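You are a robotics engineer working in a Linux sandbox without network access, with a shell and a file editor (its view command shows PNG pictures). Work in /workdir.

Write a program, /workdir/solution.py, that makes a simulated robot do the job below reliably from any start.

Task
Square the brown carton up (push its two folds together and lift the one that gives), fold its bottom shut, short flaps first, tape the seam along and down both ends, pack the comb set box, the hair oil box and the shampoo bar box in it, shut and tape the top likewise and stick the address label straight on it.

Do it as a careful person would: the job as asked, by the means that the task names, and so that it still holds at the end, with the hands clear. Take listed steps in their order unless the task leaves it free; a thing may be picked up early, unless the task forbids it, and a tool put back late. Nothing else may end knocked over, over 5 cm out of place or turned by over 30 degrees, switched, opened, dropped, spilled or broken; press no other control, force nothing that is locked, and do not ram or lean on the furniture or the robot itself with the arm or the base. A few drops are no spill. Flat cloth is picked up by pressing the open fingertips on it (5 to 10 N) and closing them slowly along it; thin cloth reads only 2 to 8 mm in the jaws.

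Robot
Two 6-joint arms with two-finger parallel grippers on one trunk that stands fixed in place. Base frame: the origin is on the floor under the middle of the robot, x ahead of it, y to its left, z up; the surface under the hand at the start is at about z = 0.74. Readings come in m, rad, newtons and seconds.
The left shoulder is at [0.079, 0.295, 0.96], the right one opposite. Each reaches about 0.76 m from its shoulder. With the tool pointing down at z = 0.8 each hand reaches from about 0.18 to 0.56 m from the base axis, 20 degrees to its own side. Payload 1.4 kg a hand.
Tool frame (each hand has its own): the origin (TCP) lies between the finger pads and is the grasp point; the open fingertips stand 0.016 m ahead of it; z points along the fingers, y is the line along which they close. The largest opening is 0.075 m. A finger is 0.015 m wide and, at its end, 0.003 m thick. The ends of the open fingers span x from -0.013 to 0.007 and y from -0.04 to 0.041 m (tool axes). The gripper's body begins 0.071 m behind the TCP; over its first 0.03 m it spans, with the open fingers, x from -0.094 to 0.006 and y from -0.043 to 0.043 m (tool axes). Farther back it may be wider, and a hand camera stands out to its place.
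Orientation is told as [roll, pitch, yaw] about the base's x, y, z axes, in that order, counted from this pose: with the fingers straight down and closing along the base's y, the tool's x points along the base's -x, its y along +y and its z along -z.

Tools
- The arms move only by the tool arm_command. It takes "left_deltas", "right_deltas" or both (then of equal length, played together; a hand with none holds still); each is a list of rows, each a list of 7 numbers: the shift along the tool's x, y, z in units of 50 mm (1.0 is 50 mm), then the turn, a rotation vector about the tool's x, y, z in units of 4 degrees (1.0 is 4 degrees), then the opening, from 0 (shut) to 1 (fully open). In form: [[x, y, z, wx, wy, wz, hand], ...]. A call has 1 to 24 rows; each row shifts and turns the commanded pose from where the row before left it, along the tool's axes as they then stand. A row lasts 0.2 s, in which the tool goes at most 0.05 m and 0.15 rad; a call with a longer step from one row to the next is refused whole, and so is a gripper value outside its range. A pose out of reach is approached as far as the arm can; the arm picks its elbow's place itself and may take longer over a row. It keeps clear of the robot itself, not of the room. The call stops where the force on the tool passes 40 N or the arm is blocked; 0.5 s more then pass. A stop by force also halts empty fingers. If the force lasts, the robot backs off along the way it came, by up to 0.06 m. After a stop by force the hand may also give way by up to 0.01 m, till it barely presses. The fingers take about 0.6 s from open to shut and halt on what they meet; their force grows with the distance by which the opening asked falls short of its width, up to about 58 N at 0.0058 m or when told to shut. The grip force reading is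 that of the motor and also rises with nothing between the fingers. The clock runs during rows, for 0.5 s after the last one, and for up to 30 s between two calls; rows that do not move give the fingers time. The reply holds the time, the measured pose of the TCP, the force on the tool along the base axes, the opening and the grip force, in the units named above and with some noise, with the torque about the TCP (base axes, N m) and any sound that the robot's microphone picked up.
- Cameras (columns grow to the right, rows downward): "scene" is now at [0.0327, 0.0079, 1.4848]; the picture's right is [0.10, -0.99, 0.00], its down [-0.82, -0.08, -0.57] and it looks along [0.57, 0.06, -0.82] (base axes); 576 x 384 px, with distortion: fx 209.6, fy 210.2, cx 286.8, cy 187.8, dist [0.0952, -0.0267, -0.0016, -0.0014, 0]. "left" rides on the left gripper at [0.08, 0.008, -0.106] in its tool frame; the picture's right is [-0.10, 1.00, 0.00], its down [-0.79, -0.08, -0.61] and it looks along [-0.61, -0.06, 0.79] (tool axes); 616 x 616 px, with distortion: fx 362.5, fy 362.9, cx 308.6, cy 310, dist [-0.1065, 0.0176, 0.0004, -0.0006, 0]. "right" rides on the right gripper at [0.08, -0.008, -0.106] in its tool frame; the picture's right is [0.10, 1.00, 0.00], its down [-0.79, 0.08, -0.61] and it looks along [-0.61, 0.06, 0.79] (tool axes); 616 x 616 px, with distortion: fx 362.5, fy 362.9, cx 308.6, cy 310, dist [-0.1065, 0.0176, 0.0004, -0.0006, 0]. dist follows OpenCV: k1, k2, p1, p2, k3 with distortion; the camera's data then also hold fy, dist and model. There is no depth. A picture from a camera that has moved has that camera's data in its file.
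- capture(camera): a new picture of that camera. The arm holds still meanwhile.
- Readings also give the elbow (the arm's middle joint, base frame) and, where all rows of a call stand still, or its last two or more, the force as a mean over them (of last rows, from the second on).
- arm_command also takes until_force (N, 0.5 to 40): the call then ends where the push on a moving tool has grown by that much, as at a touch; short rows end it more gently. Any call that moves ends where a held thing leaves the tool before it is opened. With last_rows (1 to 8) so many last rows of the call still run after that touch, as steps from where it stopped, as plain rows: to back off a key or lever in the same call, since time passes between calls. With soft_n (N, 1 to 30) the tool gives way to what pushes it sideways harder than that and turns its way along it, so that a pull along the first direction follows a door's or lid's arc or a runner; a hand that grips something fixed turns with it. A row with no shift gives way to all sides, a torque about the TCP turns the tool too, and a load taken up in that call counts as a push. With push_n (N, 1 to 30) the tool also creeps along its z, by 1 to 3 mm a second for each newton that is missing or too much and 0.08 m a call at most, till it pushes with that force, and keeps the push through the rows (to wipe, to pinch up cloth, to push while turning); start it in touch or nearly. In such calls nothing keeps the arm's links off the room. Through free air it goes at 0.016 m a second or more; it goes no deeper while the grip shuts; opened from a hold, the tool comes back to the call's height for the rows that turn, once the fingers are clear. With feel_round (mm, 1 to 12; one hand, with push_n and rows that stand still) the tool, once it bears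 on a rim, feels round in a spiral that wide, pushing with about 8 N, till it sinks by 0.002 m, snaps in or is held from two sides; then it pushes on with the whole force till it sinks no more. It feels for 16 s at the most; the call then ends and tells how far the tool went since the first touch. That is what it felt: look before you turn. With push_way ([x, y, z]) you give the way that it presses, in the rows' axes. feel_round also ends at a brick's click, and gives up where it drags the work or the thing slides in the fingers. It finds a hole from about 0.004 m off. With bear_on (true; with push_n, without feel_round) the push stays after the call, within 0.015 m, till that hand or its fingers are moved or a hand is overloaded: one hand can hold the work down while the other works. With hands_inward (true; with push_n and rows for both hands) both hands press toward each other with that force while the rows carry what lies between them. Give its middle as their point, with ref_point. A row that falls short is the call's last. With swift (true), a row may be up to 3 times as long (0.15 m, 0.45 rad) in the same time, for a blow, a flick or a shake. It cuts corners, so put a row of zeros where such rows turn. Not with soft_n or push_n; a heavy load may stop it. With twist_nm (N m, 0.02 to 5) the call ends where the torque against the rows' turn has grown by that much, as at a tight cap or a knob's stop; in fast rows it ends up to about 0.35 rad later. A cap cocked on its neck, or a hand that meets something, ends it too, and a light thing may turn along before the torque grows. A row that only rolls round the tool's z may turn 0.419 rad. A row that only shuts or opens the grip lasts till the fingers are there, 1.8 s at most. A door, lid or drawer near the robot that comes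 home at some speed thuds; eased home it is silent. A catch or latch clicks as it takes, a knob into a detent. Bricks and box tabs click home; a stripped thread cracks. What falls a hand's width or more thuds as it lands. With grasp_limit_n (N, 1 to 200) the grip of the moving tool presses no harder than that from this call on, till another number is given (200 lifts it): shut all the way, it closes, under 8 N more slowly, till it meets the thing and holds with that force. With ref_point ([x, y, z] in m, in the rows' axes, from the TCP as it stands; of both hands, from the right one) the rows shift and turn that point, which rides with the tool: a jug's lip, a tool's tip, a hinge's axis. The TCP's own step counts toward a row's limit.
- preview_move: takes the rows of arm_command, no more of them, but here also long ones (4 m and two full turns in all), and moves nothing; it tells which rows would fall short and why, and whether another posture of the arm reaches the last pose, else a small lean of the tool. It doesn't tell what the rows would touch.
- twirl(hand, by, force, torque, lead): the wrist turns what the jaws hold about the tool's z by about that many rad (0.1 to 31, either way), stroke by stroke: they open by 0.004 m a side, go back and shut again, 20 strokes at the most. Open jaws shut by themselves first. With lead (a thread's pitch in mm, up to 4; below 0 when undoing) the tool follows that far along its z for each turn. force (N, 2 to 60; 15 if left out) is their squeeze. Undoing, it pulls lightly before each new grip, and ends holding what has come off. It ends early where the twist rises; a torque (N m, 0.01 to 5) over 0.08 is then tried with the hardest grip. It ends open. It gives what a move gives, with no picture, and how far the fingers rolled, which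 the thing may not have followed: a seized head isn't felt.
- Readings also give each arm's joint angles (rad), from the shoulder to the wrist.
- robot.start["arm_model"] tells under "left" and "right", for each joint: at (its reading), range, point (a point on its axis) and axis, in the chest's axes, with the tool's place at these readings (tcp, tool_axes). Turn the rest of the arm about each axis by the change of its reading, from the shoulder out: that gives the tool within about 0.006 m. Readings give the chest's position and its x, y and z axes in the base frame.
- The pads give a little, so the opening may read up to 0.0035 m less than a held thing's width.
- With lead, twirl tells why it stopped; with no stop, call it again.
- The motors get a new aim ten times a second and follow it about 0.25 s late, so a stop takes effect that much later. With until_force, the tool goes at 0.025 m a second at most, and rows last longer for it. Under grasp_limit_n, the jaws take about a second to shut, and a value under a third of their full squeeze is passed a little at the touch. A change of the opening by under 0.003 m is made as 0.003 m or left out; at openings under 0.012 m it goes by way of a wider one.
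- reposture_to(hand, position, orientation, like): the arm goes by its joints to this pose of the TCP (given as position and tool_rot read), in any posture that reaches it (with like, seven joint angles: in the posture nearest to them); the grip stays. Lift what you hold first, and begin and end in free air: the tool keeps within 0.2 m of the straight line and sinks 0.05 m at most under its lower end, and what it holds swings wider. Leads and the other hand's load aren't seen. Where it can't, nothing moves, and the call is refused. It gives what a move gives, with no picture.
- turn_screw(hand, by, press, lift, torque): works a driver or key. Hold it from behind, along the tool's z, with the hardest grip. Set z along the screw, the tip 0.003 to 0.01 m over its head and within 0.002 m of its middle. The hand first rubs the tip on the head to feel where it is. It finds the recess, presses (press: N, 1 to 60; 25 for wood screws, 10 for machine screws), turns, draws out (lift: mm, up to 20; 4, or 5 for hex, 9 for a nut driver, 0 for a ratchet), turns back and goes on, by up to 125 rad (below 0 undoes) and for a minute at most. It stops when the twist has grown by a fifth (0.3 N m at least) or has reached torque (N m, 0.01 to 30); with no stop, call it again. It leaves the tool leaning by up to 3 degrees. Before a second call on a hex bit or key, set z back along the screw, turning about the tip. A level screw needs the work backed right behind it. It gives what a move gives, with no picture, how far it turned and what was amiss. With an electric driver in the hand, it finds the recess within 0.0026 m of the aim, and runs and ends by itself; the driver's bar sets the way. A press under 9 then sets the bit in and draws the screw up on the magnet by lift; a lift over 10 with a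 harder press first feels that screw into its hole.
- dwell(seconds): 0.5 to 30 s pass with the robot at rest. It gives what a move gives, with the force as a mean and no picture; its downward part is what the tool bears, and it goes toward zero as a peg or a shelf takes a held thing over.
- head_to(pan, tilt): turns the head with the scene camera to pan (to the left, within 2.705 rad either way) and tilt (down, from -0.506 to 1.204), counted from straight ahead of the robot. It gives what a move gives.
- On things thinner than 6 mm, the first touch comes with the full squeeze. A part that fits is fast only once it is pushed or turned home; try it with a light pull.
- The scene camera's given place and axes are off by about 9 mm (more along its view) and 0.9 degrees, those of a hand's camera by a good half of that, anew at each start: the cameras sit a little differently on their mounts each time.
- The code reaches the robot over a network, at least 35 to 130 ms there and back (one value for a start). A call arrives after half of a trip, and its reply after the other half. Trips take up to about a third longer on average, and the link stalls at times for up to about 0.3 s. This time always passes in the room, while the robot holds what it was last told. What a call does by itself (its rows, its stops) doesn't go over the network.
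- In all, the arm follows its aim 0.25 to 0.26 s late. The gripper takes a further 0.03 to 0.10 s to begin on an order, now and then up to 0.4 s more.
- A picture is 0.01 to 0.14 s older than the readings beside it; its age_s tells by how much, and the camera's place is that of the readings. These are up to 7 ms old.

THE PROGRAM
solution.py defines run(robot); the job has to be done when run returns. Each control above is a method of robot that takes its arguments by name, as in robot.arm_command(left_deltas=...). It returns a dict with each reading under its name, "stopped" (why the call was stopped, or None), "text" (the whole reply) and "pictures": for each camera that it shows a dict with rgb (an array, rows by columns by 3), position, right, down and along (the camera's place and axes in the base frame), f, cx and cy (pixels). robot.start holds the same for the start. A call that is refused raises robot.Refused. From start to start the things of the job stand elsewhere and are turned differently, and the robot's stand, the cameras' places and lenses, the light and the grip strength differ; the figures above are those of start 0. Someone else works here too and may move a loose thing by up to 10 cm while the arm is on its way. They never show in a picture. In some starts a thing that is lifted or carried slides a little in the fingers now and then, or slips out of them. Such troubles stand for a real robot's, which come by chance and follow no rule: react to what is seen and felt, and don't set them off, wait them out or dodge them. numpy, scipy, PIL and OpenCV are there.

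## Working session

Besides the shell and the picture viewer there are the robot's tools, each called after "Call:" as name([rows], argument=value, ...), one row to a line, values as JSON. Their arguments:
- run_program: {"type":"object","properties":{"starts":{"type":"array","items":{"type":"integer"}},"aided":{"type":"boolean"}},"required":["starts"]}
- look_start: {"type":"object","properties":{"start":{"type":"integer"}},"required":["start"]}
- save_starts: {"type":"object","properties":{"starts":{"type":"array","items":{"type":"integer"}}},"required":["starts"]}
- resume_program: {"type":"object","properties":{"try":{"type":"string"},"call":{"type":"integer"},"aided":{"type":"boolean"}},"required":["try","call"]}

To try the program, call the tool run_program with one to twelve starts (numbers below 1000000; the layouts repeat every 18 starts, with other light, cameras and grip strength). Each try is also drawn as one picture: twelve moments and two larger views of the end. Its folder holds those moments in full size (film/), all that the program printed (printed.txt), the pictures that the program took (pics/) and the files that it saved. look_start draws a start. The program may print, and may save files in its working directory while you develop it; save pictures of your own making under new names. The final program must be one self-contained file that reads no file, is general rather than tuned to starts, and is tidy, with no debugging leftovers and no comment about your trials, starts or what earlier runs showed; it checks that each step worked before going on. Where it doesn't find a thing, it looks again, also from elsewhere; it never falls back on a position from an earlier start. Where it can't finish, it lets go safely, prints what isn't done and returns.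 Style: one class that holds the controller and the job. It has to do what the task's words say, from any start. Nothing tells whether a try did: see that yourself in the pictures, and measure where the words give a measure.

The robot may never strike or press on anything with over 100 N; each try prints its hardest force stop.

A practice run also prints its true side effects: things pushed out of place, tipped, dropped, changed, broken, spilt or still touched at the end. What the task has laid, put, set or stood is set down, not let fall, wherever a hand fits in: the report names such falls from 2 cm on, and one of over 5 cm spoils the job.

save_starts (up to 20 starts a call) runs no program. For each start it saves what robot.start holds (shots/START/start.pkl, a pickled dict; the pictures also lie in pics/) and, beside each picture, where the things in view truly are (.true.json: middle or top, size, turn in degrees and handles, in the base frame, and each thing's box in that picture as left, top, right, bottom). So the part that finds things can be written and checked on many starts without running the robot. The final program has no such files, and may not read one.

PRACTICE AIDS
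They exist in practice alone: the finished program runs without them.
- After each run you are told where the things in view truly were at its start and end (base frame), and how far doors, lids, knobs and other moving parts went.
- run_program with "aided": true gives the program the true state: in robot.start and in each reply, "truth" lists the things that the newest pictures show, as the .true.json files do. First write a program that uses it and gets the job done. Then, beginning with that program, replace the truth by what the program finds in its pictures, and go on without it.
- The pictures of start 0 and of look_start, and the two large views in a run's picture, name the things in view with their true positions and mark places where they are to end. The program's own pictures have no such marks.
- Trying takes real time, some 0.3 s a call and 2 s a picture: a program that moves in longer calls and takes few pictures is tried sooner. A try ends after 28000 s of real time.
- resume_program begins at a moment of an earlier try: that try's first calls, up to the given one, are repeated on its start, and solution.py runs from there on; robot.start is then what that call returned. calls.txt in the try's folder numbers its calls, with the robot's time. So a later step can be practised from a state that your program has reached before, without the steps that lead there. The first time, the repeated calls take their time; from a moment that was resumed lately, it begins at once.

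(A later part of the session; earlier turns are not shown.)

```bash
cd /workdir && cat src/10_motion.py src/38_plan.py
```

```text
    # ------------------------------------------------------------------ kinematics

    def reading(self, hand):
        turn = Rotation.from_euler("xyz", self.state[hand + "_tool_rot"]).as_matrix()
        return pose(self.state[hand + "_position"], turn @ TOOL_DOWN)

    def force(self, hand):
        return np.array(self.state[hand + "_contact_force"], float)

    def width(self, hand):
        return self.state[hand + "_gripper_width"]

    def links(self, hand, q):
        """Tool pose for joint angles, with a point and the axis of every joint."""
        side = SIDE[hand]
        offsets = ((0.06, 0.3 * side, 0), (0.02, 0, 0), (0, 0, 0.264), (-0.06, 0, 0.245), (0, 0, -0.074), (0, 0, 0))
        local_axes = (-side * Z, Y, Y, Y, side * X, side * Z)
        point, turn, points, axes = self.chest, np.eye(3), [], []
        for offset, axis, angle in zip(offsets, local_axes, q - (0, 0, 0, np.pi, np.pi / 2, 0)):
            point = point + turn @ offset
            points.append(point)
            axes.append(turn @ axis)
            turn = turn @ cv2.Rodrigues(axis * angle)[0]
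        turn = turn @ TOOL_DOWN
        return pose(point + turn @ (0.044, 0, 0.1663), turn), np.array(points), np.array(axes)

    def joints_for(self, hand, frame):
        """Joint angles for a tool pose and their least distance from a limit (negative: out of reach)."""
        side = SIDE[hand]
        wrist = apply(frame, (-0.044, 0, -0.1663)) - self.chest - (0.06, 0.3 * side, 0)
        azimuth = np.arctan2(wrist[1], wrist[0])
        c, s = np.cos(azimuth), np.sin(azimuth)
        m = np.array([[c, s, 0], [-s, c, 0], [0, 0, 1]]) @ frame[:3, :3] @ TOOL_DOWN
        pitch = np.pi + np.arctan2(m[0, 2], m[2, 2])
        if pitch > 1.7 * np.pi:
            pitch -= 2 * np.pi
        sway = -np.arcsin(np.clip(m[1, 2], -1, 1))
        roll = np.arctan2(m[1, 0], m[1, 1])
        out = np.hypot(wrist[0], wrist[1]) - 0.02 - 0.074 * np.sin(pitch)
        up = wrist[2] - 0.074 * np.cos(pitch)
        upper, fore = 0.264, np.hypot(0.245, 0.06)
        cosine = (out ** 2 + up ** 2 - upper ** 2 - fore ** 2) / (2 * upper * fore)
        bend = np.arccos(np.clip(cosine, -1, 1))
        shoulder = np.arctan2(out, up) - np.arctan2(fore * np.sin(bend), upper + fore * np.cos(bend))
        elbow = bend + np.arctan2(0.06, 0.245)
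        q = np.array([-side * azimuth, shoulder, elbow, pitch - shoulder - elbow, np.pi / 2 + side * sway, side * roll])
        margin = min(np.min(q - JOINT_LOW), np.min(JOINT_HIGH - q), 4 * (0.985 - cosine))
        return q, margin

    def torques(self, hand, q, *loads):
        """Joint torques from forces, each given with its point of attack in the tool's frame."""
        frame, points, axes = self.links(hand, q)
        return np.sum(axes * sum(np.cross(apply(frame, at) - points, force) for force, at in loads), axis=1)

    def sag(self, hand, q):
        """How far the weight of the hand and its load bends each joint beyond its reading."""
        weight, centre = self.load[hand]
        return JOINT_FLEX * self.torques(hand, q, (-11.0 * Z, (-0.04, 0, -0.13)), (-weight * Z, centre))

    def true_pose(self, hand, q, errors=None):
        errors = self.errors[hand] if errors is None else errors
        return shifted(self.links(hand, q + errors[:6] + self.sag(hand, q))[0], errors[6:9])

    def motor_angles(self, hand, frame):
        """Joint readings at which the tool truly has this pose."""
        q = self.joints_for(hand, shifted(frame, -self.errors[hand][6:9]))[0]
        return q - self.errors[hand][:6] - self.sag(hand, q)

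    def tool(self, hand):
        return self.true_pose(hand, self.joints_for(hand, self.reading(hand))[0])

    def reach(self, hand, frames):
        """The least margin to the joints' limits over these tool poses."""
        worst = np.inf
        for frame in frames:
            q, margin = self.joints_for(hand, shifted(frame, -self.errors[hand][6:9]))
            q = q - self.errors[hand][:6]
            worst = min(worst, margin, np.min(q - JOINT_LOW), np.min(JOINT_HIGH - q))
        return worst

    def balls(self, hand, frame, opening, loaded=True):
        """Centres and radii of balls that fill an arm, from the fingertips to the upper arm."""
        q = self.joints_for(hand, frame)[0]
        _, points, axes = self.links(hand, q)
        finger = FINGER_BALLS + (0, max(opening, BOXES.get(self.held[hand], (0,))[0]) / 2, 0, 0)
        on_tool = np.vstack([finger, finger * (1, -1, 1, 1), HAND_BALLS] + [self.carried[hand]] * loaded)
        shoulder, elbow, fore, wrist = points[1:5]
        motor = wrist + np.outer(WRIST_BALLS[:, 0], SIDE[hand] * axes[4]) + np.outer(WRIST_BALLS[:, 1], unit(fore - wrist))
        arm = np.vstack([np.linspace(fore, elbow, 6), np.linspace(elbow, shoulder, 6)[1:4]])
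        radii = np.r_[on_tool[:, 3], WRIST_BALLS[:, 2], .042, .032, .03, .032, .04, .045, .04, .04, .04]
        return np.vstack([apply(frame, on_tool[:, :3]), motor, arm]), radii

    def body_gap(self, hand, centres, radii):
        """Clearance of an arm's balls from the trunk, the head's column and the arm's own foot."""
        centres, radii = centres[:-8], radii[:-8]
        trunk = distances(centres, *solids([(pose(TRUNK[0]), TRUNK[1])]))[:, 0]
        column = np.hypot(centres[:, 0] + 0.04, centres[:, 1]) - 0.025
        from_foot = centres - (0.06, 0.3 * SIDE[hand], 0.965)
        foot = np.linalg.norm(np.c_[from_foot[:, :2], np.maximum(from_foot[:, 2], 0)], axis=1) - 0.055
        return np.min(np.minimum.reduce([trunk, column, foot]) - radii)

    @staticmethod
    def gap_between(one, other):
        return np.min(np.linalg.norm(one[0][:, None] - other[0], axis=2) - one[1][:, None] - other[1])

    # ------------------------------------------------------------------ motion

    def call(self, name, **arguments):
        if self.rehearsing:
            return self.state
        reply = getattr(self.robot, name)(**arguments)
        self.sounds += "".join(line for line in reply["text"].splitlines() if line.startswith("heard"))
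        if "time_s" in reply:
            self.state = reply
        return reply

    def check(self, condition, complaint):
        if not (condition or self.rehearsing):
            raise Failed(complaint)

    def wait(self, seconds):
        self.call("dwell", seconds=seconds)

    def grip(self, hand, opening, force=200):
        """Work the fingers alone, and wait till they are there."""
        self.opening[hand] = opening
        self.call("arm_command", **{hand + "_deltas": [[0] * 6 + [opening / FULL_OPENING]]}, grasp_limit_n=force)

    def both(self, path, speed=1.0):
        """Move both hands, each along the path that a function gives for its side."""
        self.move(path(SIDE["left"]), path(SIDE["right"]), speed)

    def move(self, left=None, right=None, speed=1.0):
        """Lead the hands through waypoints.

        A waypoint is a tool pose, an opening (m), a force for the fingertips to exert (N), or a tuple of these.
        """
        paths = {h: p if isinstance(p, list) else [p] for h, p in zip(HANDS, (left, right)) if p is not None}
        rows = {h: [] for h in paths}
        at = {h: (self.opening[h], self.push[h], self.aim[h]) for h in paths}
        for i in range(max(map(len, paths.values()))):
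            goals, count = {h: list(at[h]) for h in paths}, 1
            for h, path in paths.items():
                entry = path[min(i, len(path) - 1)]
                for part in entry if isinstance(entry, tuple) else (entry,):
                    goals[h][np.ndim(part)] = part
                size = max(np.linalg.norm(goals[h][2][:3, 3] - at[h][2][:3, 3]) / 0.035,
                           np.linalg.norm(turn_between(at[h][2], goals[h][2])) / 0.11)
                size += np.linalg.norm(goals[h][1] - at[h][1]) / 6
                count = max(count, int(np.ceil(size / (2.5 if self.rehearsing else speed) - 1e-6)))
            for h in paths:
                for t in np.arange(1, count + 1) / count:
                    rows[h].append((goals[h][0], at[h][1] + t * (goals[h][1] - at[h][1]), blend(at[h][2], goals[h][2], t)))
            at = goals
        (self.judge if self.rehearsing else self.play)(rows)

    def play(self, rows):
        """Send rows of (opening, force, pose)."""
        for first in range(0, len(next(iter(rows.values()))), 24):
            deltas = {}
            for h, listed in rows.items():
                deltas[h + "_deltas"] = []
                before = self.motor_angles(h, self.aim[h])
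                for self.opening[h], self.push[h], self.aim[h] in listed[first:first + 24]:
                    q = self.motor_angles(h, self.aim[h])
                    self.drag[h] = np.clip(self.drag[h] + 2 * (q - before), -JOINT_FRICTION, JOINT_FRICTION)
                    deltas[h + "_deltas"].append(self.row(h, q))
                    before = q
            reply = self.call("arm_command", **deltas)
            if reply["stopped"] or "out of reach" in reply["text"]:
                for h in HANDS if reply["stopped"] else rows:
                    self.command[h], self.aim[h] = self.reading(h), self.tool(h)
                    self.drag[h], self.push[h] = np.zeros(6), np.zeros(3)
                raise Failed(f"the arms were stopped ({reply['stopped'] or 'out of reach'})")

    def pushing(self, hand, q):
        """The joint angles to command, for the soft joints to bear the load and exert the force at these."""
        weight, centre = self.load[hand]
        return q + self.torques(hand, q, (self.push[hand], self.working_point[hand]), (weight * Z, centre)) / JOINT_STIFFNESS

    def row(self, hand, q):
        """The row that commands these joint readings, with allowance for friction and for the force to exert."""
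        q = self.pushing(hand, q) + self.drag[hand]
        frame = self.links(hand, np.clip(q, JOINT_LOW + 0.002, JOINT_HIGH - 0.002))[0]
        shift = apply(inverse(self.command[hand]), frame[:3, 3])
        turn = turn_between(self.command[hand], frame)
        part = 1 / max(1.0, np.linalg.norm(shift) / 0.049, np.linalg.norm(turn) / 0.148)
        self.command[hand] = blend(self.command[hand], frame, part)
        opening = np.clip(self.opening[hand] / FULL_OPENING, 0, 1)
        return [float(v) for v in (*(part * shift / 0.05), *(part * np.degrees(turn) / 4), opening)]

    def miss(self, hand):
        """Where the working point is, counted from where it is meant to be."""
        return apply(self.tool(hand), self.working_point[hand]) - apply(self.aim[hand], self.working_point[hand])

    def settle(self, *hands, tolerance=0.0012):
        """In free air, take up what the joints' friction has left of the last motion."""
        for _ in range(4):
            off = [h for h in hands if np.linalg.norm(self.miss(h)) > tolerance]
            if self.rehearsing or not off:
                return
            deltas = {}
            for h in off:
                wanted = self.motor_angles(h, self.aim[h])
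                lag = wanted - self.joints_for(h, self.reading(h))[0]
                self.drag[h] = np.clip(self.drag[h] + lag, -JOINT_FRICTION - 0.03, JOINT_FRICTION + 0.03)
                deltas[h + "_deltas"] = [self.row(h, wanted)]
            self.call("arm_command", **deltas)


    # ------------------------------------------------------------------ rehearsal

    def strain(self, what, margin, comfort):
        """Count a margin that is less than comfortable: 1 where nothing is left of it."""
        self.strains[what] = max(self.strains.get(what, 0), max(0, 1 - margin / comfort) ** 2)
        if sum(self.strains.values()) > self.tolerated:
            raise Failed("the step is too strained")

    def judge(self, rows):
        """Go through rows in thought, minding the joints' limits and the gaps around the arms."""
        for h, listed in rows.items():
            self.strain((h, "reach"), self.reach(h, [frame for _, _, frame in listed]), 0.1)
        passed = {h: [] for h in rows}
        for row in zip(*rows.values()):
            for h, (self.opening[h], self.push[h], self.aim[h]) in zip(rows, row):
                if self.push[h].any():
                    q = self.pushing(h, self.motor_angles(h, self.aim[h]))
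                    self.strain((h, "reach"), min(np.min(q - JOINT_LOW), np.min(JOINT_HIGH - q)) + 0.05, 0.1)
            arms = {h: self.balls(h, self.aim[h], self.opening[h]) for h in HANDS}
            self.strain("arms", self.gap_between(*arms.values()) - 0.01, 0.015)
            for h in rows:
                self.strain((h, "body"), self.body_gap(h, *arms[h]) - 0.01, 0.015)
                passed[h].append(np.column_stack(arms[h]))
        for name, boxes in self.obstacles().items():
            for h in rows:
                balls = np.array(passed[h])
                if name in self.touched:
                    balls = balls[:, -12:]
                elif name == "table":
                    balls = balls[:, np.r_[2:8, 10:22, -12:0]]
                balls = balls.reshape(-1, 4)
                self.strain((h, name), np.min(distances(balls[:, :3], *solids(boxes)) - balls[:, 3:]), 0.008)

    def sweep(self, name, *places):
        """Note that a thing passes through these places; in a rehearsal, mind what it would meet there."""
        if not self.rehearsing:
            return
        frames, sizes = solids(self.parts(name, whole=True))
        part, local, _ = edge_points(sizes, 0.05)
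        local = apply(inverse(self.place(name)), placed(frames[part], local))
        points = np.vstack([apply(place, local) for place in places])
        for other, boxes in {**self.obstacles(name, "table"), "trunk": [(pose(TRUNK[0]), TRUNK[1])]}.items():
            self.strain((name, other), distances(points, *solids(boxes)).min(), 0.015)

    def stand(self, name, place):
        """Note that a thing comes to stand at a place; in a rehearsal, mind that it has room there."""
        self.put(name, place)
        self.sweep(name, place)
        if self.rehearsing:
            self.strain((name, "table"), apply(inverse(self.table_corner), place[:3, 3])[0] - 0.07, 0.03)

    def rehearse(self, step, values, tolerated=np.inf):
        """How much a step would strain; the rehearsal is given up past what is tolerated."""
        before = {n: getattr(self, n) for n in CHANGING}
        self.__dict__.update({n: copy.copy(value) for n, value in before.items()})
        self.rehearsing, self.strains, self.tolerated = True, {}, tolerated
        with contextlib.suppress(Failed):
            step(**values)
        self.__dict__.update(before, rehearsing=False)
        return sum(self.strains.values())

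    def plan(self, step, **settings):
        """The least strain of a step and the values for it; each setting is given as (preferred, lowest, highest)."""
        preferred, low, high = np.array(list(settings.values()), float).reshape(-1, 3).T

        def cost(x, best):
            fee = np.sum(((x - preferred) / (high - low)) ** 2)
            return fee + (self.rehearse(step, dict(zip(settings, x)), best - fee) if fee < best else 0)

        values = dict(zip(settings, minimise(cost, preferred, low, high, enough=0.05)[0])) if settings else {}
        return self.rehearse(step, values), values

    def do(self, step, **settings):
        """Do a step with the values that strain least."""
        strain, values = self.plan(step, **settings)
        self.check(strain < MOST_STRAIN, "there is no room for it")
        step(**values)

    @staticmethod
    def around(x, y, yaw, span=1.0):
        """Settings for a place on the table."""
        return {name: (value, value - span * reach, value + span * reach)
                for name, value, reach in (("x", x, 0.15), ("y", y, 0.15), ("yaw", yaw, 45))}

    def station(self, step, start, **settings):
        """The least strain of a step and the carton's best place for it, sought from a place (x, y, yaw)."""
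        def there(x, y, yaw, **values):
            self.stand("carton", on_table(x, y, yaw))
            step(**values)

        strain, values = self.plan(there, **self.around(*start), **settings)
        return strain, (values["x"], values["y"], values["yaw"])

    def make_room(self, step, start, **settings):
        """Slide the carton to a better place if it stands badly for a step."""
        for _ in range(2):
            strain = self.plan(step, **settings)[0]
            if strain < 0.7:
                return
            least, place = self.station(step, start, **settings)
            if least > strain - 0.5:
                return
            self.slide(*place)
            self.observe("carton")

    def work(self, step, start, **settings):
        self.make_room(step, start, **settings)
        self.do(step, **settings)
```

```bash
cd /workdir && cat src/40_square.py src/45_flaps.py
```

```text
    # ------------------------------------------------------------------ moving the carton

    def slide(self, *place):
        if self.stance == "lying" and self.angle("corner") < 20:
            self.do(self.slide_flat, **self.around(*place, 0.1), along=(0, -0.09, 0.09), tilt=(14, 10, 30), lean=(10, -20, 35))
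        else:
            self.do(self.slide_standing, **self.around(*place, 0.1), left=(0, -40, 60), right=(45, -40, 60))

    def slide_flat(self, x, y, yaw, along, tilt, lean):
        """Push the flat carton's two folds together and, so held, slide it to another place."""
        start, goal = self.place("carton"), on_table(x, y, yaw)
        places = [blend(start, goal, t) for t in (0.25, 0.5, 0.75, 1)]

        def fold(side, frame, gap=0.0, height=0.0025, force=0.0):
            point = (along, side * (LENGTH / 2 + 0.003 + gap) - WIDTH * (side < 0), height)
            return touch(frame, point, rot(X, -side * tilt) @ down(0, lean), -side * force * Y, finger=side)

        self.touched = ("carton",)
        self.sweep("carton", *places)
        for h in HANDS:
            self.travel(h, fold(SIDE[h], start, 0.008, 0.07)[0], FULL_OPENING)
        self.glance("carton")
        self.both(lambda s: fold(s, start, 0.008, 0.02))
        self.settle(*HANDS)
        self.both(lambda s: [fold(s, start, 0.007), fold(s, start), fold(s, start, force=5)], 0.3)
        self.stand("carton", goal)
        self.both(lambda s: [fold(s, place, force=5) for place in places], 0.4)
        self.both(lambda s: [fold(s, goal), fold(s, goal, 0.007, 0.005), fold(s, goal, 0.008, 0.06)], 0.6)

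    @staticmethod
    def end_wall(side, frame, x, z, gap, force, lean, lift=0.0):
        """Waypoint with closed fingertips at one of the carton's end walls."""
        rotation = rot(Y, -lean) @ (rot(X, -45) @ down(-12) if side > 0 else rot(X, 34) @ down(-26))
        return touch(frame, (x, side * (LENGTH / 2 + 0.0035 + gap), z), rotation, (0, -side * force, lift))

    def clamp(self, wall):
        """Close in on the carton from both ends; wall(side, gap, force) gives the waypoints."""
        self.touched = ("carton",)
        for h in HANDS:
            self.travel(h, wall(SIDE[h], 0.035, 0)[0], 0.0)
        self.glance("carton")
        self.both(lambda s: wall(s, 0.015, 0))
        self.settle(*HANDS)
        self.both(lambda s: wall(s, 0.002, 0), 0.3)
        self.both(lambda s: wall(s, 0.002, CLAMP), 0.5)

    def slide_standing(self, x, y, yaw, left, right):
        """Hold the carton between two fingertips and slide it to another place."""
        start, goal, height = self.place("carton"), on_table(x, y, yaw), self.rim()[2, 3] - TABLE - 0.03
        places = [blend(start, goal, t) for t in (0.25, 0.5, 0.75, 1)]

        def wall(side, gap, force, frame=start, up=0.0):
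            return self.end_wall(side, frame, 0, height + up, gap, force, left if side > 0 else right)

        self.sweep("carton", *places)
        self.clamp(wall)
        self.stand("carton", goal)
        self.both(lambda s: [wall(s, 0.002, CLAMP, place, 0.003) for place in places]
                  + [wall(s, 0.002, CLAMP, goal), wall(s, 0.002, 0, goal)], 0.5)
        self.both(lambda s: wall(s, 0.035, 0, goal))

    # ------------------------------------------------------------------ squaring up

    def pin(self, x, y, z, pitch, swing, force=0.0):
        """Waypoint with closed fingertips at the lying carton's near end."""
        return touch(self.place("carton"), (x, y, z), tool_axes(rot(Z, -swing) @ rot(Y, pitch) @ X, Y), -force * Z)

    def lift_fold(self, height, along, tilt, lean, pitch, swing):
        """Pin the lower layer by its lip, push the right fold towards the left one and lift it."""
        def lip(x, z, force=0.0):
            return self.pin(x, -0.02, z, pitch, swing, force)

        def fold(angle, radius=0.157, up=0.0):
            point = (along, -LENGTH / 2, up) + rot(X, -angle) @ (-radius * Y)
            return touch(self.place("carton"), point, rot(X, tilt) @ down(0, lean), finger=-1)

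        self.touched = ("carton",)
        self.travel("left", lip(-0.15, 0.04)[0], 0.0)
        self.travel("right", fold(0, 0.18, 0.07)[0], FULL_OPENING)
        self.glance("carton")
        self.move(lip(-0.15, height), fold(0, 0.18, 0.02))
        self.settle(*HANDS)
        self.move(left=[lip(-0.131, height), lip(-0.131, 0.005, 8)], speed=0.25)
        self.move(right=[fold(0, 0.179, 0.004), fold(0, 0.164, 0.004)], speed=0.25)
        self.move(right=[fold(a) for a in (5, 12, 25, 45, 60, 75, 90, 100)], speed=0.4)
        self.bend(corner=100)
        self.sweep("carton", self.place("carton"))
        self.wait(5)
        self.bend(corner=42)
        self.move(right=[fold(85), fold(65), fold(45), fold(35, 0.17), fold(35, 0.2, 0.04)], speed=0.7)
        self.move(left=[lip(-0.14, 0.018), lip(-0.16, 0.04)])

    def overfold(self, to, along, tilt, lean, pitch, swing):
        """Pin the carton inside and hold its walls well past square, so that they spring back to square."""
        start = self.angle("corner")

        def inside(x, z, force=0.0):
            return self.pin(x, 0.03 if start > 40 else -0.02, z, pitch, swing, force)

        def wall(angle, off=0.005):
            point = (along, -LENGTH / 2, 0) + rot(X, -angle) @ (0, -0.145, -off)
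            return touch(self.place("carton"), point, rot(X, tilt) @ down(0, lean))

        self.touched = ("carton",)
        self.travel("left", inside(-0.165, 0.035)[0], 0.0)
        self.travel("right", shifted(wall(start)[0], self.place("carton")[:3, :3] @ (0, -0.045, 0.01)), 0.0)
        self.glance("carton")
        self.move(left=inside(-0.11, 0.016), speed=0.6)
        self.move(left=inside(-0.11, 0.006, 9), speed=0.4)
        self.move(right=[wall(a) for a in np.linspace(start, to, 7)], speed=0.5)
        self.bend(corner=to)
        self.sweep("carton", self.place("carton"))
        self.wait(15)
        self.bend(corner=SPRING * to)
        self.move(right=[wall(a) for a in np.linspace(to, SPRING * to - 18, 5)], speed=0.5)
        self.move(left=[inside(-0.12, 0.02), inside(-0.17, 0.04)])

    # ------------------------------------------------------------------ turning the carton

    def stand_up(self, x, y, yaw, swing):
        """Take the lying carton by its uppermost bottom flap and stand it on its top flaps."""
        start, goal = self.place("carton") @ pose(0.135 * X), on_table(x, y, yaw) @ pose(-0.0865 * X)
        stages = [(start, 16, 0), (start, 30, 0.02), (goal, 50, 0.02), (goal, 70, 0.015)]

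        def flap(foot, turn, slope, back=0.0, up=0.0):
            hinge = foot @ pose(rot(Y, turn) @ (-0.185, 0, 0.1715) + up * Z, rot(Y, slope))
            return hinge @ pose(-(0.062 + back) * X, rot(Y, -90) @ down(90) @ rot(Y, -swing))

        self.touched = ("carton",)
        self.sweep("carton", *[foot @ pose(up * Z, rot(Y, turn)) @ pose(-0.135 * X) for foot, turn, up in stages])
        self.travel("right", flap(start, 0, 16, 0.05), FULL_OPENING)
        self.glance("carton")
        self.settle("right")
        self.move(right=flap(start, 0, 16), speed=0.5)
        self.settle("right")
        self.grip("right", 0.0, 30)
        self.stance = "upside down"
        self.stand("carton", on_table(x, y, yaw))
        self.move(right=[flap(foot, turn, turn, up=up) for foot, turn, up in stages], speed=0.6)
        self.move(right=[(flap(goal, 70, 70), -2 * Z), flap(goal, 80, 72), flap(goal, 90, 74), 0 * Z], speed=0.4)
        self.grip("right", 0.05)
        self.move(right=[flap(goal, 90, 68, 0.015), flap(goal, 90, 55, 0.02, 0.05), flap(goal, 90, 50, 0.02, 0.08)])

    def turn_over(self, x, y, yaw):
        """Hold the carton between two fingertips, near its closed end, and roll it away onto that end."""
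        start, goal, height = self.place("carton"), on_table(x, y, yaw), self.rim()[2, 3] - TABLE
        held = np.array([-0.066, 0, 0.164])
        stages = [(10, .05, 0), (20, .01, 0), (32, -.03, 0), (42, -.03, 1), (52, -.03, 1), (62, -.03, 1), (72, -.03, 0),
                  (81, -.03, 0), (90, -.03, 0), (90.1, .01, 0), (91, .01, 1.5), (100, .01, 1.5), (110, .01, 1.5),
                  (120, .01, 1.5), (130, .01, 1.5), (140, 0, 0), (150, -.02, 0), (165, -.05, 0), (180, -.0865, 0)]

        def rolled(turn, pivot):
            return pose(pivot * X, rot(Y, turn)) @ pose((-0.0865, 0, -height * (turn > 90)))

        def wall(side, gap, force, frame=start, point=held, turn=0, press=0):
            lean = 0 if side > 0 else np.interp(turn, (90, 180), (50, 15))
            return self.end_wall(side, frame, point[0], point[2], gap, force, lean, -press)

        turning, end = [blend(start, goal, t) for t in (0.25, 0.5, 0.75, 1)], apply(rolled(180, -0.0865), held)
        self.sweep("carton", *turning, *[goal @ rolled(turn, pivot) for turn, pivot, _ in stages[::2]])
        self.clamp(wall)
        self.stance = "upright"
        self.bend(near=0, left=0, far=0, right=0)
        self.stand("carton", goal)
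        self.both(lambda s: [wall(s, 0.002, CLAMP, place, held + 0.004 * Z) for place in turning], 0.5)
        self.both(lambda s: [wall(s, 0.002, CLAMP, goal, apply(rolled(turn, pivot), held), turn, press)
                             for turn, pivot, press in stages] + [wall(s, 0.002, 0, goal, end, 180)], 0.5)
        self.both(lambda s: wall(s, 0.03, 0, goal, end + 0.01 * Z, 180))

    # ------------------------------------------------------------------ folding the flaps

    def short_flap(self, side, angle, force=0.0, radius=0.065, off=0.005, x=0.0):
        """Waypoint with closed fingertips on the outside of a short flap."""
        swing = rot(X, side * angle)
        point = (x, side * 0.122, -0.003) + swing @ (0, side * off, radius)
        rotation = rot(Y, -np.interp(angle, (0, 90), (22, 12))) @ down(-90 * side, np.interp(angle, (90, 156), (35, 16)))
        return touch(self.rim(), point, rotation, swing @ (-side * force * Y))

    def fold_short_flaps(self):
        """Push both short flaps deep into the carton, so that they spring back to level.

        Where packed things stop the right one, the right hand stays to hold it down till the near flap lies on it.
        """
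        packed = self.stance == "upright"
        start = {SIDE[h]: np.clip(self.angle(h) - 10, 0, 60) for h in HANDS}
        deepest = {1: 156, -1: 118 if packed else 156}

        def leave(side):
            return [self.short_flap(side, a) for a in (135, 120, 105, 90, 70, 50)] + [self.short_flap(side, 0, 0, 0.11, 0.03)]

        self.touched = ("carton",)
        for h in HANDS:
            self.travel(h, self.short_flap(SIDE[h], 0, 0, 0.11, 0.04)[0], 0.0)
        self.glance("carton")
        self.both(lambda s: self.short_flap(s, start[s], off=0.02))
        self.settle(*HANDS)
        self.both(lambda s: [self.short_flap(s, start[s])] + [self.short_flap(s, np.clip(a, start[s], deepest[s]), 4)
                                                               for a in np.linspace(15, 156, 11)], 0.6)
        self.wait(8)
        self.bend(left=96, right=92 if packed else 96)
        self.move(leave(1), [self.short_flap(-1, 105, 2), self.short_flap(-1, 98, 2, x=0.03)] if packed else leave(-1))

    def fold_long_flap(self, name, tilt):
        """Pinch a long flap at its left corner and bend it down."""
        side, start = (1 if name == "near" else -1), self.angle(name)

        def pinch(angle, back=0.0):
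            hinge = self.rim() @ pose(-side * 0.0865 * X, rot(Y, side * angle))
            return hinge @ pose((0, 0.106, 0.064), rot(X, -tilt) @ down(-90)) @ pose(-back * Z)

        self.touched = ("carton",)
        self.travel("left", pinch(start, 0.05), 0.05)
        self.settle("left")
        self.move(left=pinch(start), speed=0.6)
        self.settle("left")
        self.move(left=0.015)
        self.grip("left", 0.0, 30)
        self.move(left=[-3.5 * Z] + [pinch(a) for a in np.linspace(start, 80, 6)[1:]], speed=0.6)
        self.wait(5)
        self.bend(**{name: 45})
        self.move(left=[pinch(60), (pinch(46), 0 * Z)])
        self.grip("left", 0.03)
        self.move(left=pinch(46, 0.06))

    def shut_short_and_near(self, tilt):
        """Fold the short flaps of the packed carton and bend the near flap over them."""
        self.fold_short_flaps()
        self.fold_long_flap("near", tilt)
        self.move(right=[(shifted(self.aim["right"], 0.01 * Z), 0 * Z), shifted(self.aim["right"], (0, -0.02, 0.1))], speed=0.6)

    def shut_far(self, tilt):
        """Bend the far flap down while the right hand presses the near one flat."""
        start = self.angle("near")

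        def press(angle, force=0.0, off=0.0):
            point = (-0.0865, -0.07, 0) + rot(Y, angle) @ (-0.003 - off, 0, 0.055)
            return touch(self.rim(), point, rot(Y, -15) @ down(90, 15), rot(Y, angle) @ (force * X))

        self.touched = ("carton",)
        self.travel("right", shifted(press(start, off=0.015)[0], 0.05 * Z), 0.0)
        self.glance("carton")
        self.move(right=press(start, off=0.012))
        self.move(right=[press(a, f) for a, f in zip(np.linspace(start, 90, 5), (0, 2, 4, 5, 6))], speed=0.5)
        self.fold_long_flap("far", tilt)
        self.move(right=[press(90), press(70), press(44), press(44, off=0.02), shifted(press(44, off=0.02)[0], 0.04 * Z)], speed=0.6)
```

```bash
cd /workdir && cat src/60_job.py src/35_look.py && cat dev.py && cat exp/all.py
```

```text
    # ------------------------------------------------------------------ the job

    def back_off(self):
        """After trouble: stop pushing, let go of the carton and lift the hands off it."""
        for h in HANDS:
            with contextlib.suppress(Failed):
                if self.held[h] and self.width(h) < 0.004 and self.held[h] != "label":
                    self.hold(h, None)
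                self.move(**{h: (self.tool(h), 0 * Z)})
                if not self.held[h] and self.opening[h] < self.width(h) - 0.001:
                    self.grip(h, min(self.width(h) + 0.02, FULL_OPENING))
                if self.aim[h][2, 3] < 1.05:
                    self.move(**{h: shifted(self.aim[h] @ pose(-0.03 * Z), 0.02 * Z)}, speed=0.5)

    def until(self, done, what, step, name="carton"):
        """Try a step, looking at the result each time, till it is done."""
        for attempt in range(TRIES):
            if done():
                return
            try:
                step(attempt)
            except Failed as trouble:
                print(f"Trouble in trying to {what}: {trouble}.")
                self.back_off()
            self.observe(name)
        self.check(done(), f"could not {what}")

    def square_up(self):
        fold = {"along": (-0.042, -0.09, 0.05), "tilt": (25, 10, 30), "lean": (30, 0, 40)}
        pin = {"pitch": (48, 44, 60), "swing": (15, 0, 50)}
        held = []

        def whole(pitch, swing, **values):
            self.lift_fold(0.009, pitch=pitch, swing=swing, **values)
            self.overfold(134, -0.01, 55, 20, pitch, swing)
            self.withdraw(self.centre("carton"))
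            self.stand_up(*STATIONS["short flaps"], 35)

        def lift(attempt):
            self.make_room(whole, STATIONS["squaring"], **fold, **pin)
            self.do(functools.partial(self.lift_fold, 0.009 + 0.0015 * (0, -1, 1, -2)[attempt % 4]), **fold, **pin)

        def overfold(_):
            corner = self.angle("corner")
            to = np.clip(held[-1] * 90 / corner, held[-1] + 3, 146) if held and corner > 70 else 131
            self.do(functools.partial(self.overfold, to), along=(-0.01, -0.04, 0.03), tilt=(55, 45, 65), lean=(20, 0, 40), **pin)
            held.append(to)

        self.until(lambda: self.angle("corner") > 25, "open the flat carton", lift)
        self.until(lambda: self.angle("corner") > 87, "square the carton up", overfold)

    def stand_on_top(self):
        def attempt(_):
            self.do(self.stand_up, **self.around(*STATIONS["short flaps"], 0.5), swing=(30, 10, 60))

        self.until(lambda: self.stance == "upside down", "stand the carton on its top", attempt)

    def shut_bottom(self):
        self.until(lambda: min(self.angle("left"), self.angle("right")) > 70, "fold the short bottom flaps",
                   lambda _: self.work(self.fold_short_flaps, STATIONS["short flaps"]))
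        for name in ("near", "far"):
            self.until(lambda: self.angle(name) > 30, f"fold the {name} bottom flap",
                       lambda _: self.work(functools.partial(self.fold_long_flap, name), STATIONS["long flaps"], tilt=(76, 40, 85)))

    def shut_top(self):
        def whole(near, far):
            self.shut_short_and_near(near)
            self.withdraw(self.centre("carton"))
            self.shut_far(far)

        self.make_room(whole, STATIONS["top flaps"], near=(76, 40, 85), far=(48, 40, 85))
        self.until(lambda: min(self.angle("left"), self.angle("right")) > 70 and self.angle("near") > 30, "fold the top flaps",
                   lambda _: self.work(self.shut_short_and_near, STATIONS["top flaps"], tilt=(76, 40, 85)))
        self.until(lambda: self.angle("far") > 30, "fold the far top flap",
                   lambda _: self.work(self.shut_far, STATIONS["top flaps"], tilt=(48, 40, 85)))

    def fetch_gun(self):
        """Get the gun into the right hand, head towards the camera."""
        take = functools.partial(self.take_gun, 180, -15)
        self.observe("gun")
        self.gun_home = self.gun_home or tuple(self.things["gun"][[0, 1, 5]])
        if self.plan(take)[0] > 1.5:
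            self.do(self.turn_gun, **self.around(*STATIONS["gun"]), lean=(5, -15, 25))
            self.observe("gun")
        self.do(take)

    def tape(self):
        slopes = {"midway": (-0.045, -0.07, -0.03), "slope": (89, 84, 100)}

        def armed(**values):
            self.grasp["right"] = inverse(pose((-0.06, -0.018, 0.022), down(180, -15)))
            self.put("gun", self.aim["right"] @ self.grasp["right"])
            self.hold("right", "gun")
            self.tape_seam(**values)

        def attempt(_):
            if not self.held["right"]:
                self.make_room(armed, STATIONS["taping"], **slopes)
                self.fetch_gun()
                self.spot = tuple(self.things["gun"][[0, 1, 5]])
            self.do(self.tape_seam, **slopes)
            self.withdraw(self.centre("carton"))
            self.do(self.lay_gun, **self.around(*self.spot, 0.3))

        self.until(lambda: min(self.angle("near"), self.angle("far")) > 80, "tape the seam", attempt)

    def turn_upright(self):
        self.until(lambda: self.stance == "upright", "turn the carton over",
                   lambda _: self.do(self.turn_over, **self.around(*STATIONS["turning"], 0.6)))

    def pack(self, name):
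        def both_steps(**values):
            self.take_box(name, **values)
            self.stow_box(name)

        def drawn(by, pitch, **values):
            self.draw_box(name, by, pitch)
            self.take_box(name, **values)

        hook = {"by": (0.05, 0.035, 0.06), "pitch": (45, 35, 60)}
        settings = {"along": (0, -0.015, 0.015), "lean": (16, 6, 24)}
        self.observe(name)
        if self.plan(functools.partial(self.take_box, name), **settings)[0] > self.plan(drawn, **hook, **settings)[0] + 0.5:
            self.do(functools.partial(self.draw_box, name), **hook)
            self.observe(name)
        self.work(both_steps, STATIONS["packing"], **settings)
        self.withdraw(self.centre("carton"))
        del self.things[name]

    def return_gun(self):
        self.observe("gun")

        def back(lean, **place):
            self.take_gun(0, lean)
            self.lay_gun(**place)

        self.do(back, lean=(5, -15, 25), **self.around(*self.gun_home, 0.1))
        self.observe("gun")

    def label(self):
        def both_steps(**values):
            self.take_label(**values)
            self.lay_label()

        self.observe("label")
        self.work(both_steps, STATIONS["taping"], pitch=(25, 18, 40), swing=(0, -50, 50))
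        self.withdraw(self.centre("carton"))

    def stages(self):
        return [self.square_up, self.stand_on_top, self.shut_bottom, self.tape, self.turn_upright,
                *[functools.partial(self.pack, name) for name in BOXES], self.shut_top, self.tape, self.return_gun, self.label]

    # ------------------------------------------------------------------ keeping track of things

    def lookout(self, hand, target, post=0):
        """A pose high beside the work from which a hand's camera sees a point."""
        wrist = np.array(LOOKOUTS[post]) * (1, SIDE[hand], 1)
        rotation = tool_axes(target - wrist + 0.07 * Z, -Z - 0.5 * X) @ rot(Y, 18)
        q = self.motor_angles(hand, pose(wrist + rotation @ (0.044, 0, 0.1663), rotation))
        return self.true_pose(hand, np.clip(q, JOINT_LOW + 0.12, JOINT_HIGH - 0.12))

    def withdraw(self, target, post=0):
        """Take the free hands away to where they look at a point."""
        for h in sorted(HANDS, key=lambda h: -self.aim[h][2, 3]):
            if not self.held[h]:
                self.travel(h, self.lookout(h, target, post), FULL_OPENING)

    def centre(self, name):
        return solids(self.parts(name))[0][:, :3, 3].mean(0)

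    def spreads(self, name):
        """How far each number of a thing's state may be off."""
        if name in self.held.values():
            return np.array([0.006] * 3 + [4.0] * 3)
        if name != "carton":
            return ON_TABLE
        flat = self.stance == "lying"
        return np.r_[ON_TABLE, 8 if flat else 2, [0 if flat else 12] * 4]

    def rough_fit(self, name, views):
        """Shift, turn and bend a thing till it best covers its colour in the views."""
        evidence = [(2.0 * (self.share(v, v["rgb"][::2, ::2], self.colours[name]) > 0.5) - 1) * self.clear_of_robot(v)[::2, ::2]
                    for v in views]
        start, spreads = self.things[name], self.spreads(name)
        free = np.flatnonzero(spreads)

        def state(x):
            return start + spreads * (x @ np.eye(len(start))[free])

        def cost(x, _):
            frames, sizes = solids(self.parts(name, state(x)))
            corners = np.array([apply(f, CORNERS * s) for f, s in zip(frames, sizes)])
            covered = 0
            for view, colour in zip(views, evidence):
                mask = np.zeros(colour.shape, np.uint8)
                for pixels in self.project(view, corners):
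                    cv2.fillConvexPoly(mask, cv2.convexHull(np.clip(pixels * 8, -8e4, 8e4).astype(np.int32)), 1, shift=4)
                covered += colour[mask > 0].sum()
            return 3 * np.sum(np.abs(x)) - covered

        span = np.full(len(free), 5.0)
        self.things[name] = state(minimise(cost, 0 * span, -span, span, finest=0.015)[0])

    def locate(self, name, views):
        """Correct a thing's state from views; returns the part of its outline that was found."""
        self.rough_fit(name, views)
        agreement, count = self.fit({name: self.spreads(name)}, views, (6, 4, 3))[name]
        return agreement * min(1, count / 25)

    def observe(self, name):
        """Look at a thing and correct its state; if it is not where it was expected, search the table for it."""
        expected, views = self.things[name], []
        for post in range(len(LOOKOUTS)):
            self.things[name] = expected
            self.withdraw(self.centre(name), post)
            if self.rehearsing:
                return
            views += self.looks(*CAMERAS)
            found = [(self.locate(name, views), self.things[name])]
            if found[0][0] < 0.6:
                self.things[name] = expected
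                self.search(name, views, expected[5] + np.arange(-88, 272 if name == "gun" else 92, 4))
                found.append((self.locate(name, views) - 0.03, self.things[name]))
            agreement, self.things[name] = max(found, key=lambda f: f[0])
            if agreement > 0.5 - 0.08 * post:
                return
        self.things[name] = expected
        raise Failed(f"the {name} is not to be found")

    def glance(self, name):
        """With the hands about to touch a thing, make sure that it still stands where it was seen."""
        if self.rehearsing:
            return
        views, before = self.looks(*CAMERAS), self.things[name]
        in_sight = sum(self.outline(v, name, 4, self.colours[name])[0] for v in views)
        agreement = self.locate(name, views)
        change = np.abs(self.things[name] - before)
        if in_sight > 25 and (agreement < 0.2 or np.hypot(*change[:2]) > 0.012 or change[5] > 8):
            raise Failed(f"the {name} has been moved")
        if name == "carton" or agreement < 0.45:
            self.things[name] = before

# ---- development wrapper: logging, marks
import pickle, time, os, sys, traceback
np.set_printoptions(precision=3, suppress=True, linewidth=220, legacy='1.25')
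LOG=open('log.txt','w',buffering=1)
def print(*a):
    LOG.write(' '.join(map(str,a))+'\n')
def nm(f): return getattr(f,'__name__',None) or f.func.__name__+str(tuple(round(a,3) if isinstance(a,float) else a for a in f.args))
def caller(skip=('judge','move','travel','both','sweep','stand','play','call','wait','grip','settle','dwell')):
    f=sys._getframe(2)
    while f.f_code.co_name in skip: f=f.f_back
    return f'{f.f_code.co_name}+{f.f_lineno-f.f_code.co_firstlineno}'
TRUE={'carton':'brown carton','label':'address label','gun':'red tape gun'}
class Dev(CartonPacker):
    where={}
    def __init__(s, robot):
        s.n=0; s.pic=0; s.truth={}; s.cpu=time.process_time(); s.stage=0
        if 'RESUME' in globals():
            s.robot=robot; s.state=robot.start
            s.restore(RESUME); s.pic=0
        else: super().__init__(robot)
    def call(s,name,**k):
        if s.rehearsing: return s.state
        r=super().call(name,**k); s.n+=1
        if name=='capture': s.pic+=1
        if r['stopped'] or 'out of reach' in r['text']: print(f'   #{s.n} STOP',caller(),str(r['stopped'])[:150],[l[:170] for l in r['text'].split('\n') if 'out of reach' in l],{h:(np.linalg.norm(s.command[h][:3,3]-s.reading(h)[:3,3]).round(3)) for h in HANDS})
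        for l in r['text'].split('\n'):
            if l.startswith('heard'): print(f'     ~#{s.n}',caller(),l[:90])
        if r.get('truth'): s.truth.update({x['name']:{**x,'call':s.n} for x in r['truth']})
        return r
    def play(s,rows):
        super().play(rows)
        w=caller()
        if not w.startswith(('withdraw','survey')): print(f'       .#{s.n}',w,*[f"{h[0]} miss {(s.miss(h)*1e3).round(0)} F {felt(s,h)} w {s.width(h)*1e3:.0f}" for h in rows])
    def strain(s,w,m,c):
        if s.tolerated==np.inf and max(0,1-m/c)**2>s.strains.get(w,0): s.where[w]=caller()
        super().strain(w,m,c)
    def top(c): return ' '.join(f"{'-'.join(k) if isinstance(k,tuple) else k}={v:.1f}@{c.where.get(k)}" for k,v in sorted(c.strains.items(),key=lambda t:-t[1]) if v>.15)
    def do(s,step,**k):
        st,v=s.plan(step,**k)
        print(f" DO #{s.n} {nm(step)} {st:.2f}",*[f'{a}={b:.3g}' for a,b in v.items()],s.top())
        s.check(st<MOST_STRAIN,'there is no room for it');step(**v)
    def told(s,name):
        t=s.truth.get(TRUE.get(name,name));x=s.things[name]
        out=f'{x[:2]} {x[5]:.1f} '+(str(x[6:].round(0)) if name=='carton' else '')
        if not t or t['call']<s.n-3: return out+' (no truth)'
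        c=np.array(t['centre'][:2]);yaw=t['yaw']+(0 if name=='gun' else 90)
        if name=='carton':
            T=s.truth;W=[v['now'] if 'back' not in n else 180-v['now'] for n,v in T.items() if n.endswith('wall') and v['call']>=s.n-3]
            if s.stance!='lying': c=min((c+k*(rot(Z,yaw)@X)[:2]*.085 for k in(1,-1)),key=lambda p:np.linalg.norm(p-x[:2]))
            out+=f" TRUE W={W[0] if W else -1:.0f} "+' '.join(sorted(f"{''.join(w[0] for w in n.split()[2:4])}={v['now']:.0f}" for n,v in T.items() if n.endswith('flap') and abs(v['now'])>.5))
        return out+f" off {((x[:2]-c)*1e3).round(0)} {wrapped(x[5]-yaw,180):.1f} tilt {t['tilt']}"
    def locate(s,name,views):
        s.q=super().locate(name,views);s.qs.append(round(s.q,2));s.views=views;return s.q
    def dump(s,name):
        pickle.dump(({k:getattr(s,k) for k in('things','fixtures','errors','table_corner','stance','table_colour','held','colours')},s.before,[{k:v for k,v in w.items() if k not in('rgb','valid','clear')} for w in s.views],s.pic),open(f'obs_{s.n}.pkl','wb'))
    def observe(s,name):
        if s.rehearsing: return super().observe(name)
        s.qs=[];s.before=s.things[name]
        try: super().observe(name)
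        finally:
            print(f'  SEE #{s.n} p{s.pic} {name} q',s.qs,s.told(name))
            if s.qs: s.dump(name)
    def glance(s,name):
        if s.rehearsing: return
        s.qs=[];s.before=s.things[name]
        try: super().glance(name)
        finally: print(f'    glance #{s.n} p{s.pic} {name} q',s.qs,s.told(name));s.dump(name)
    def mark(s,name):
        d={k:v for k,v in s.__dict__.items() if k not in('robot','cpu','views') and not callable(v)}; d['state']={k:v for k,v in s.state.items() if k!='pictures'}
        pickle.dump(d,open(f'mark_{name}.pkl','wb')); print(f'=== MARK {name} at call {s.n} t={s.state["time_s"]:.0f} cpu={time.process_time()-s.cpu:.0f}')
    def restore(s,what):
        run_,name=what.split()
        s.__dict__.update(pickle.load(open(f'/workdir/runs/{run_}/mark_{name}.pkl','rb')))
def felt(c,h):
    """force that the working point exerts, from the springs' deflection"""
    q=c.joints_for(h,c.reading(h))[0];qc=c.joints_for(h,c.command[h])[0]
    tau=(qc-q)*JOINT_STIFFNESS-c.torques(h,q,(c.load[h][0]*Z,c.load[h][1]))
    J=np.column_stack([c.torques(h,q,(e,c.working_point[h])) for e in np.eye(3)]);w=1/(JOINT_FRICTION*JOINT_STIFFNESS)
    return np.linalg.lstsq(J*w[:,None],tau*w,rcond=None)[0].round(0)
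def job(c,last=99):
    if 'RESUME' not in globals():
        c.survey();print({n:round(q[0],2) for n,q in c.seen.items()},np.round(c.leaflet,2),list(c.fixtures));c.mark(0)
    for i,st in enumerate(c.stages()):
        if c.stage<=i<last: st();c.stage=i+1;c.mark(i+1)
def run(robot):
    try: experiment(Dev(robot))
    except Failed as e: print('FAILED',e)
    except Exception: print('CRASH',traceback.format_exc())
def experiment(c): job(c)
```

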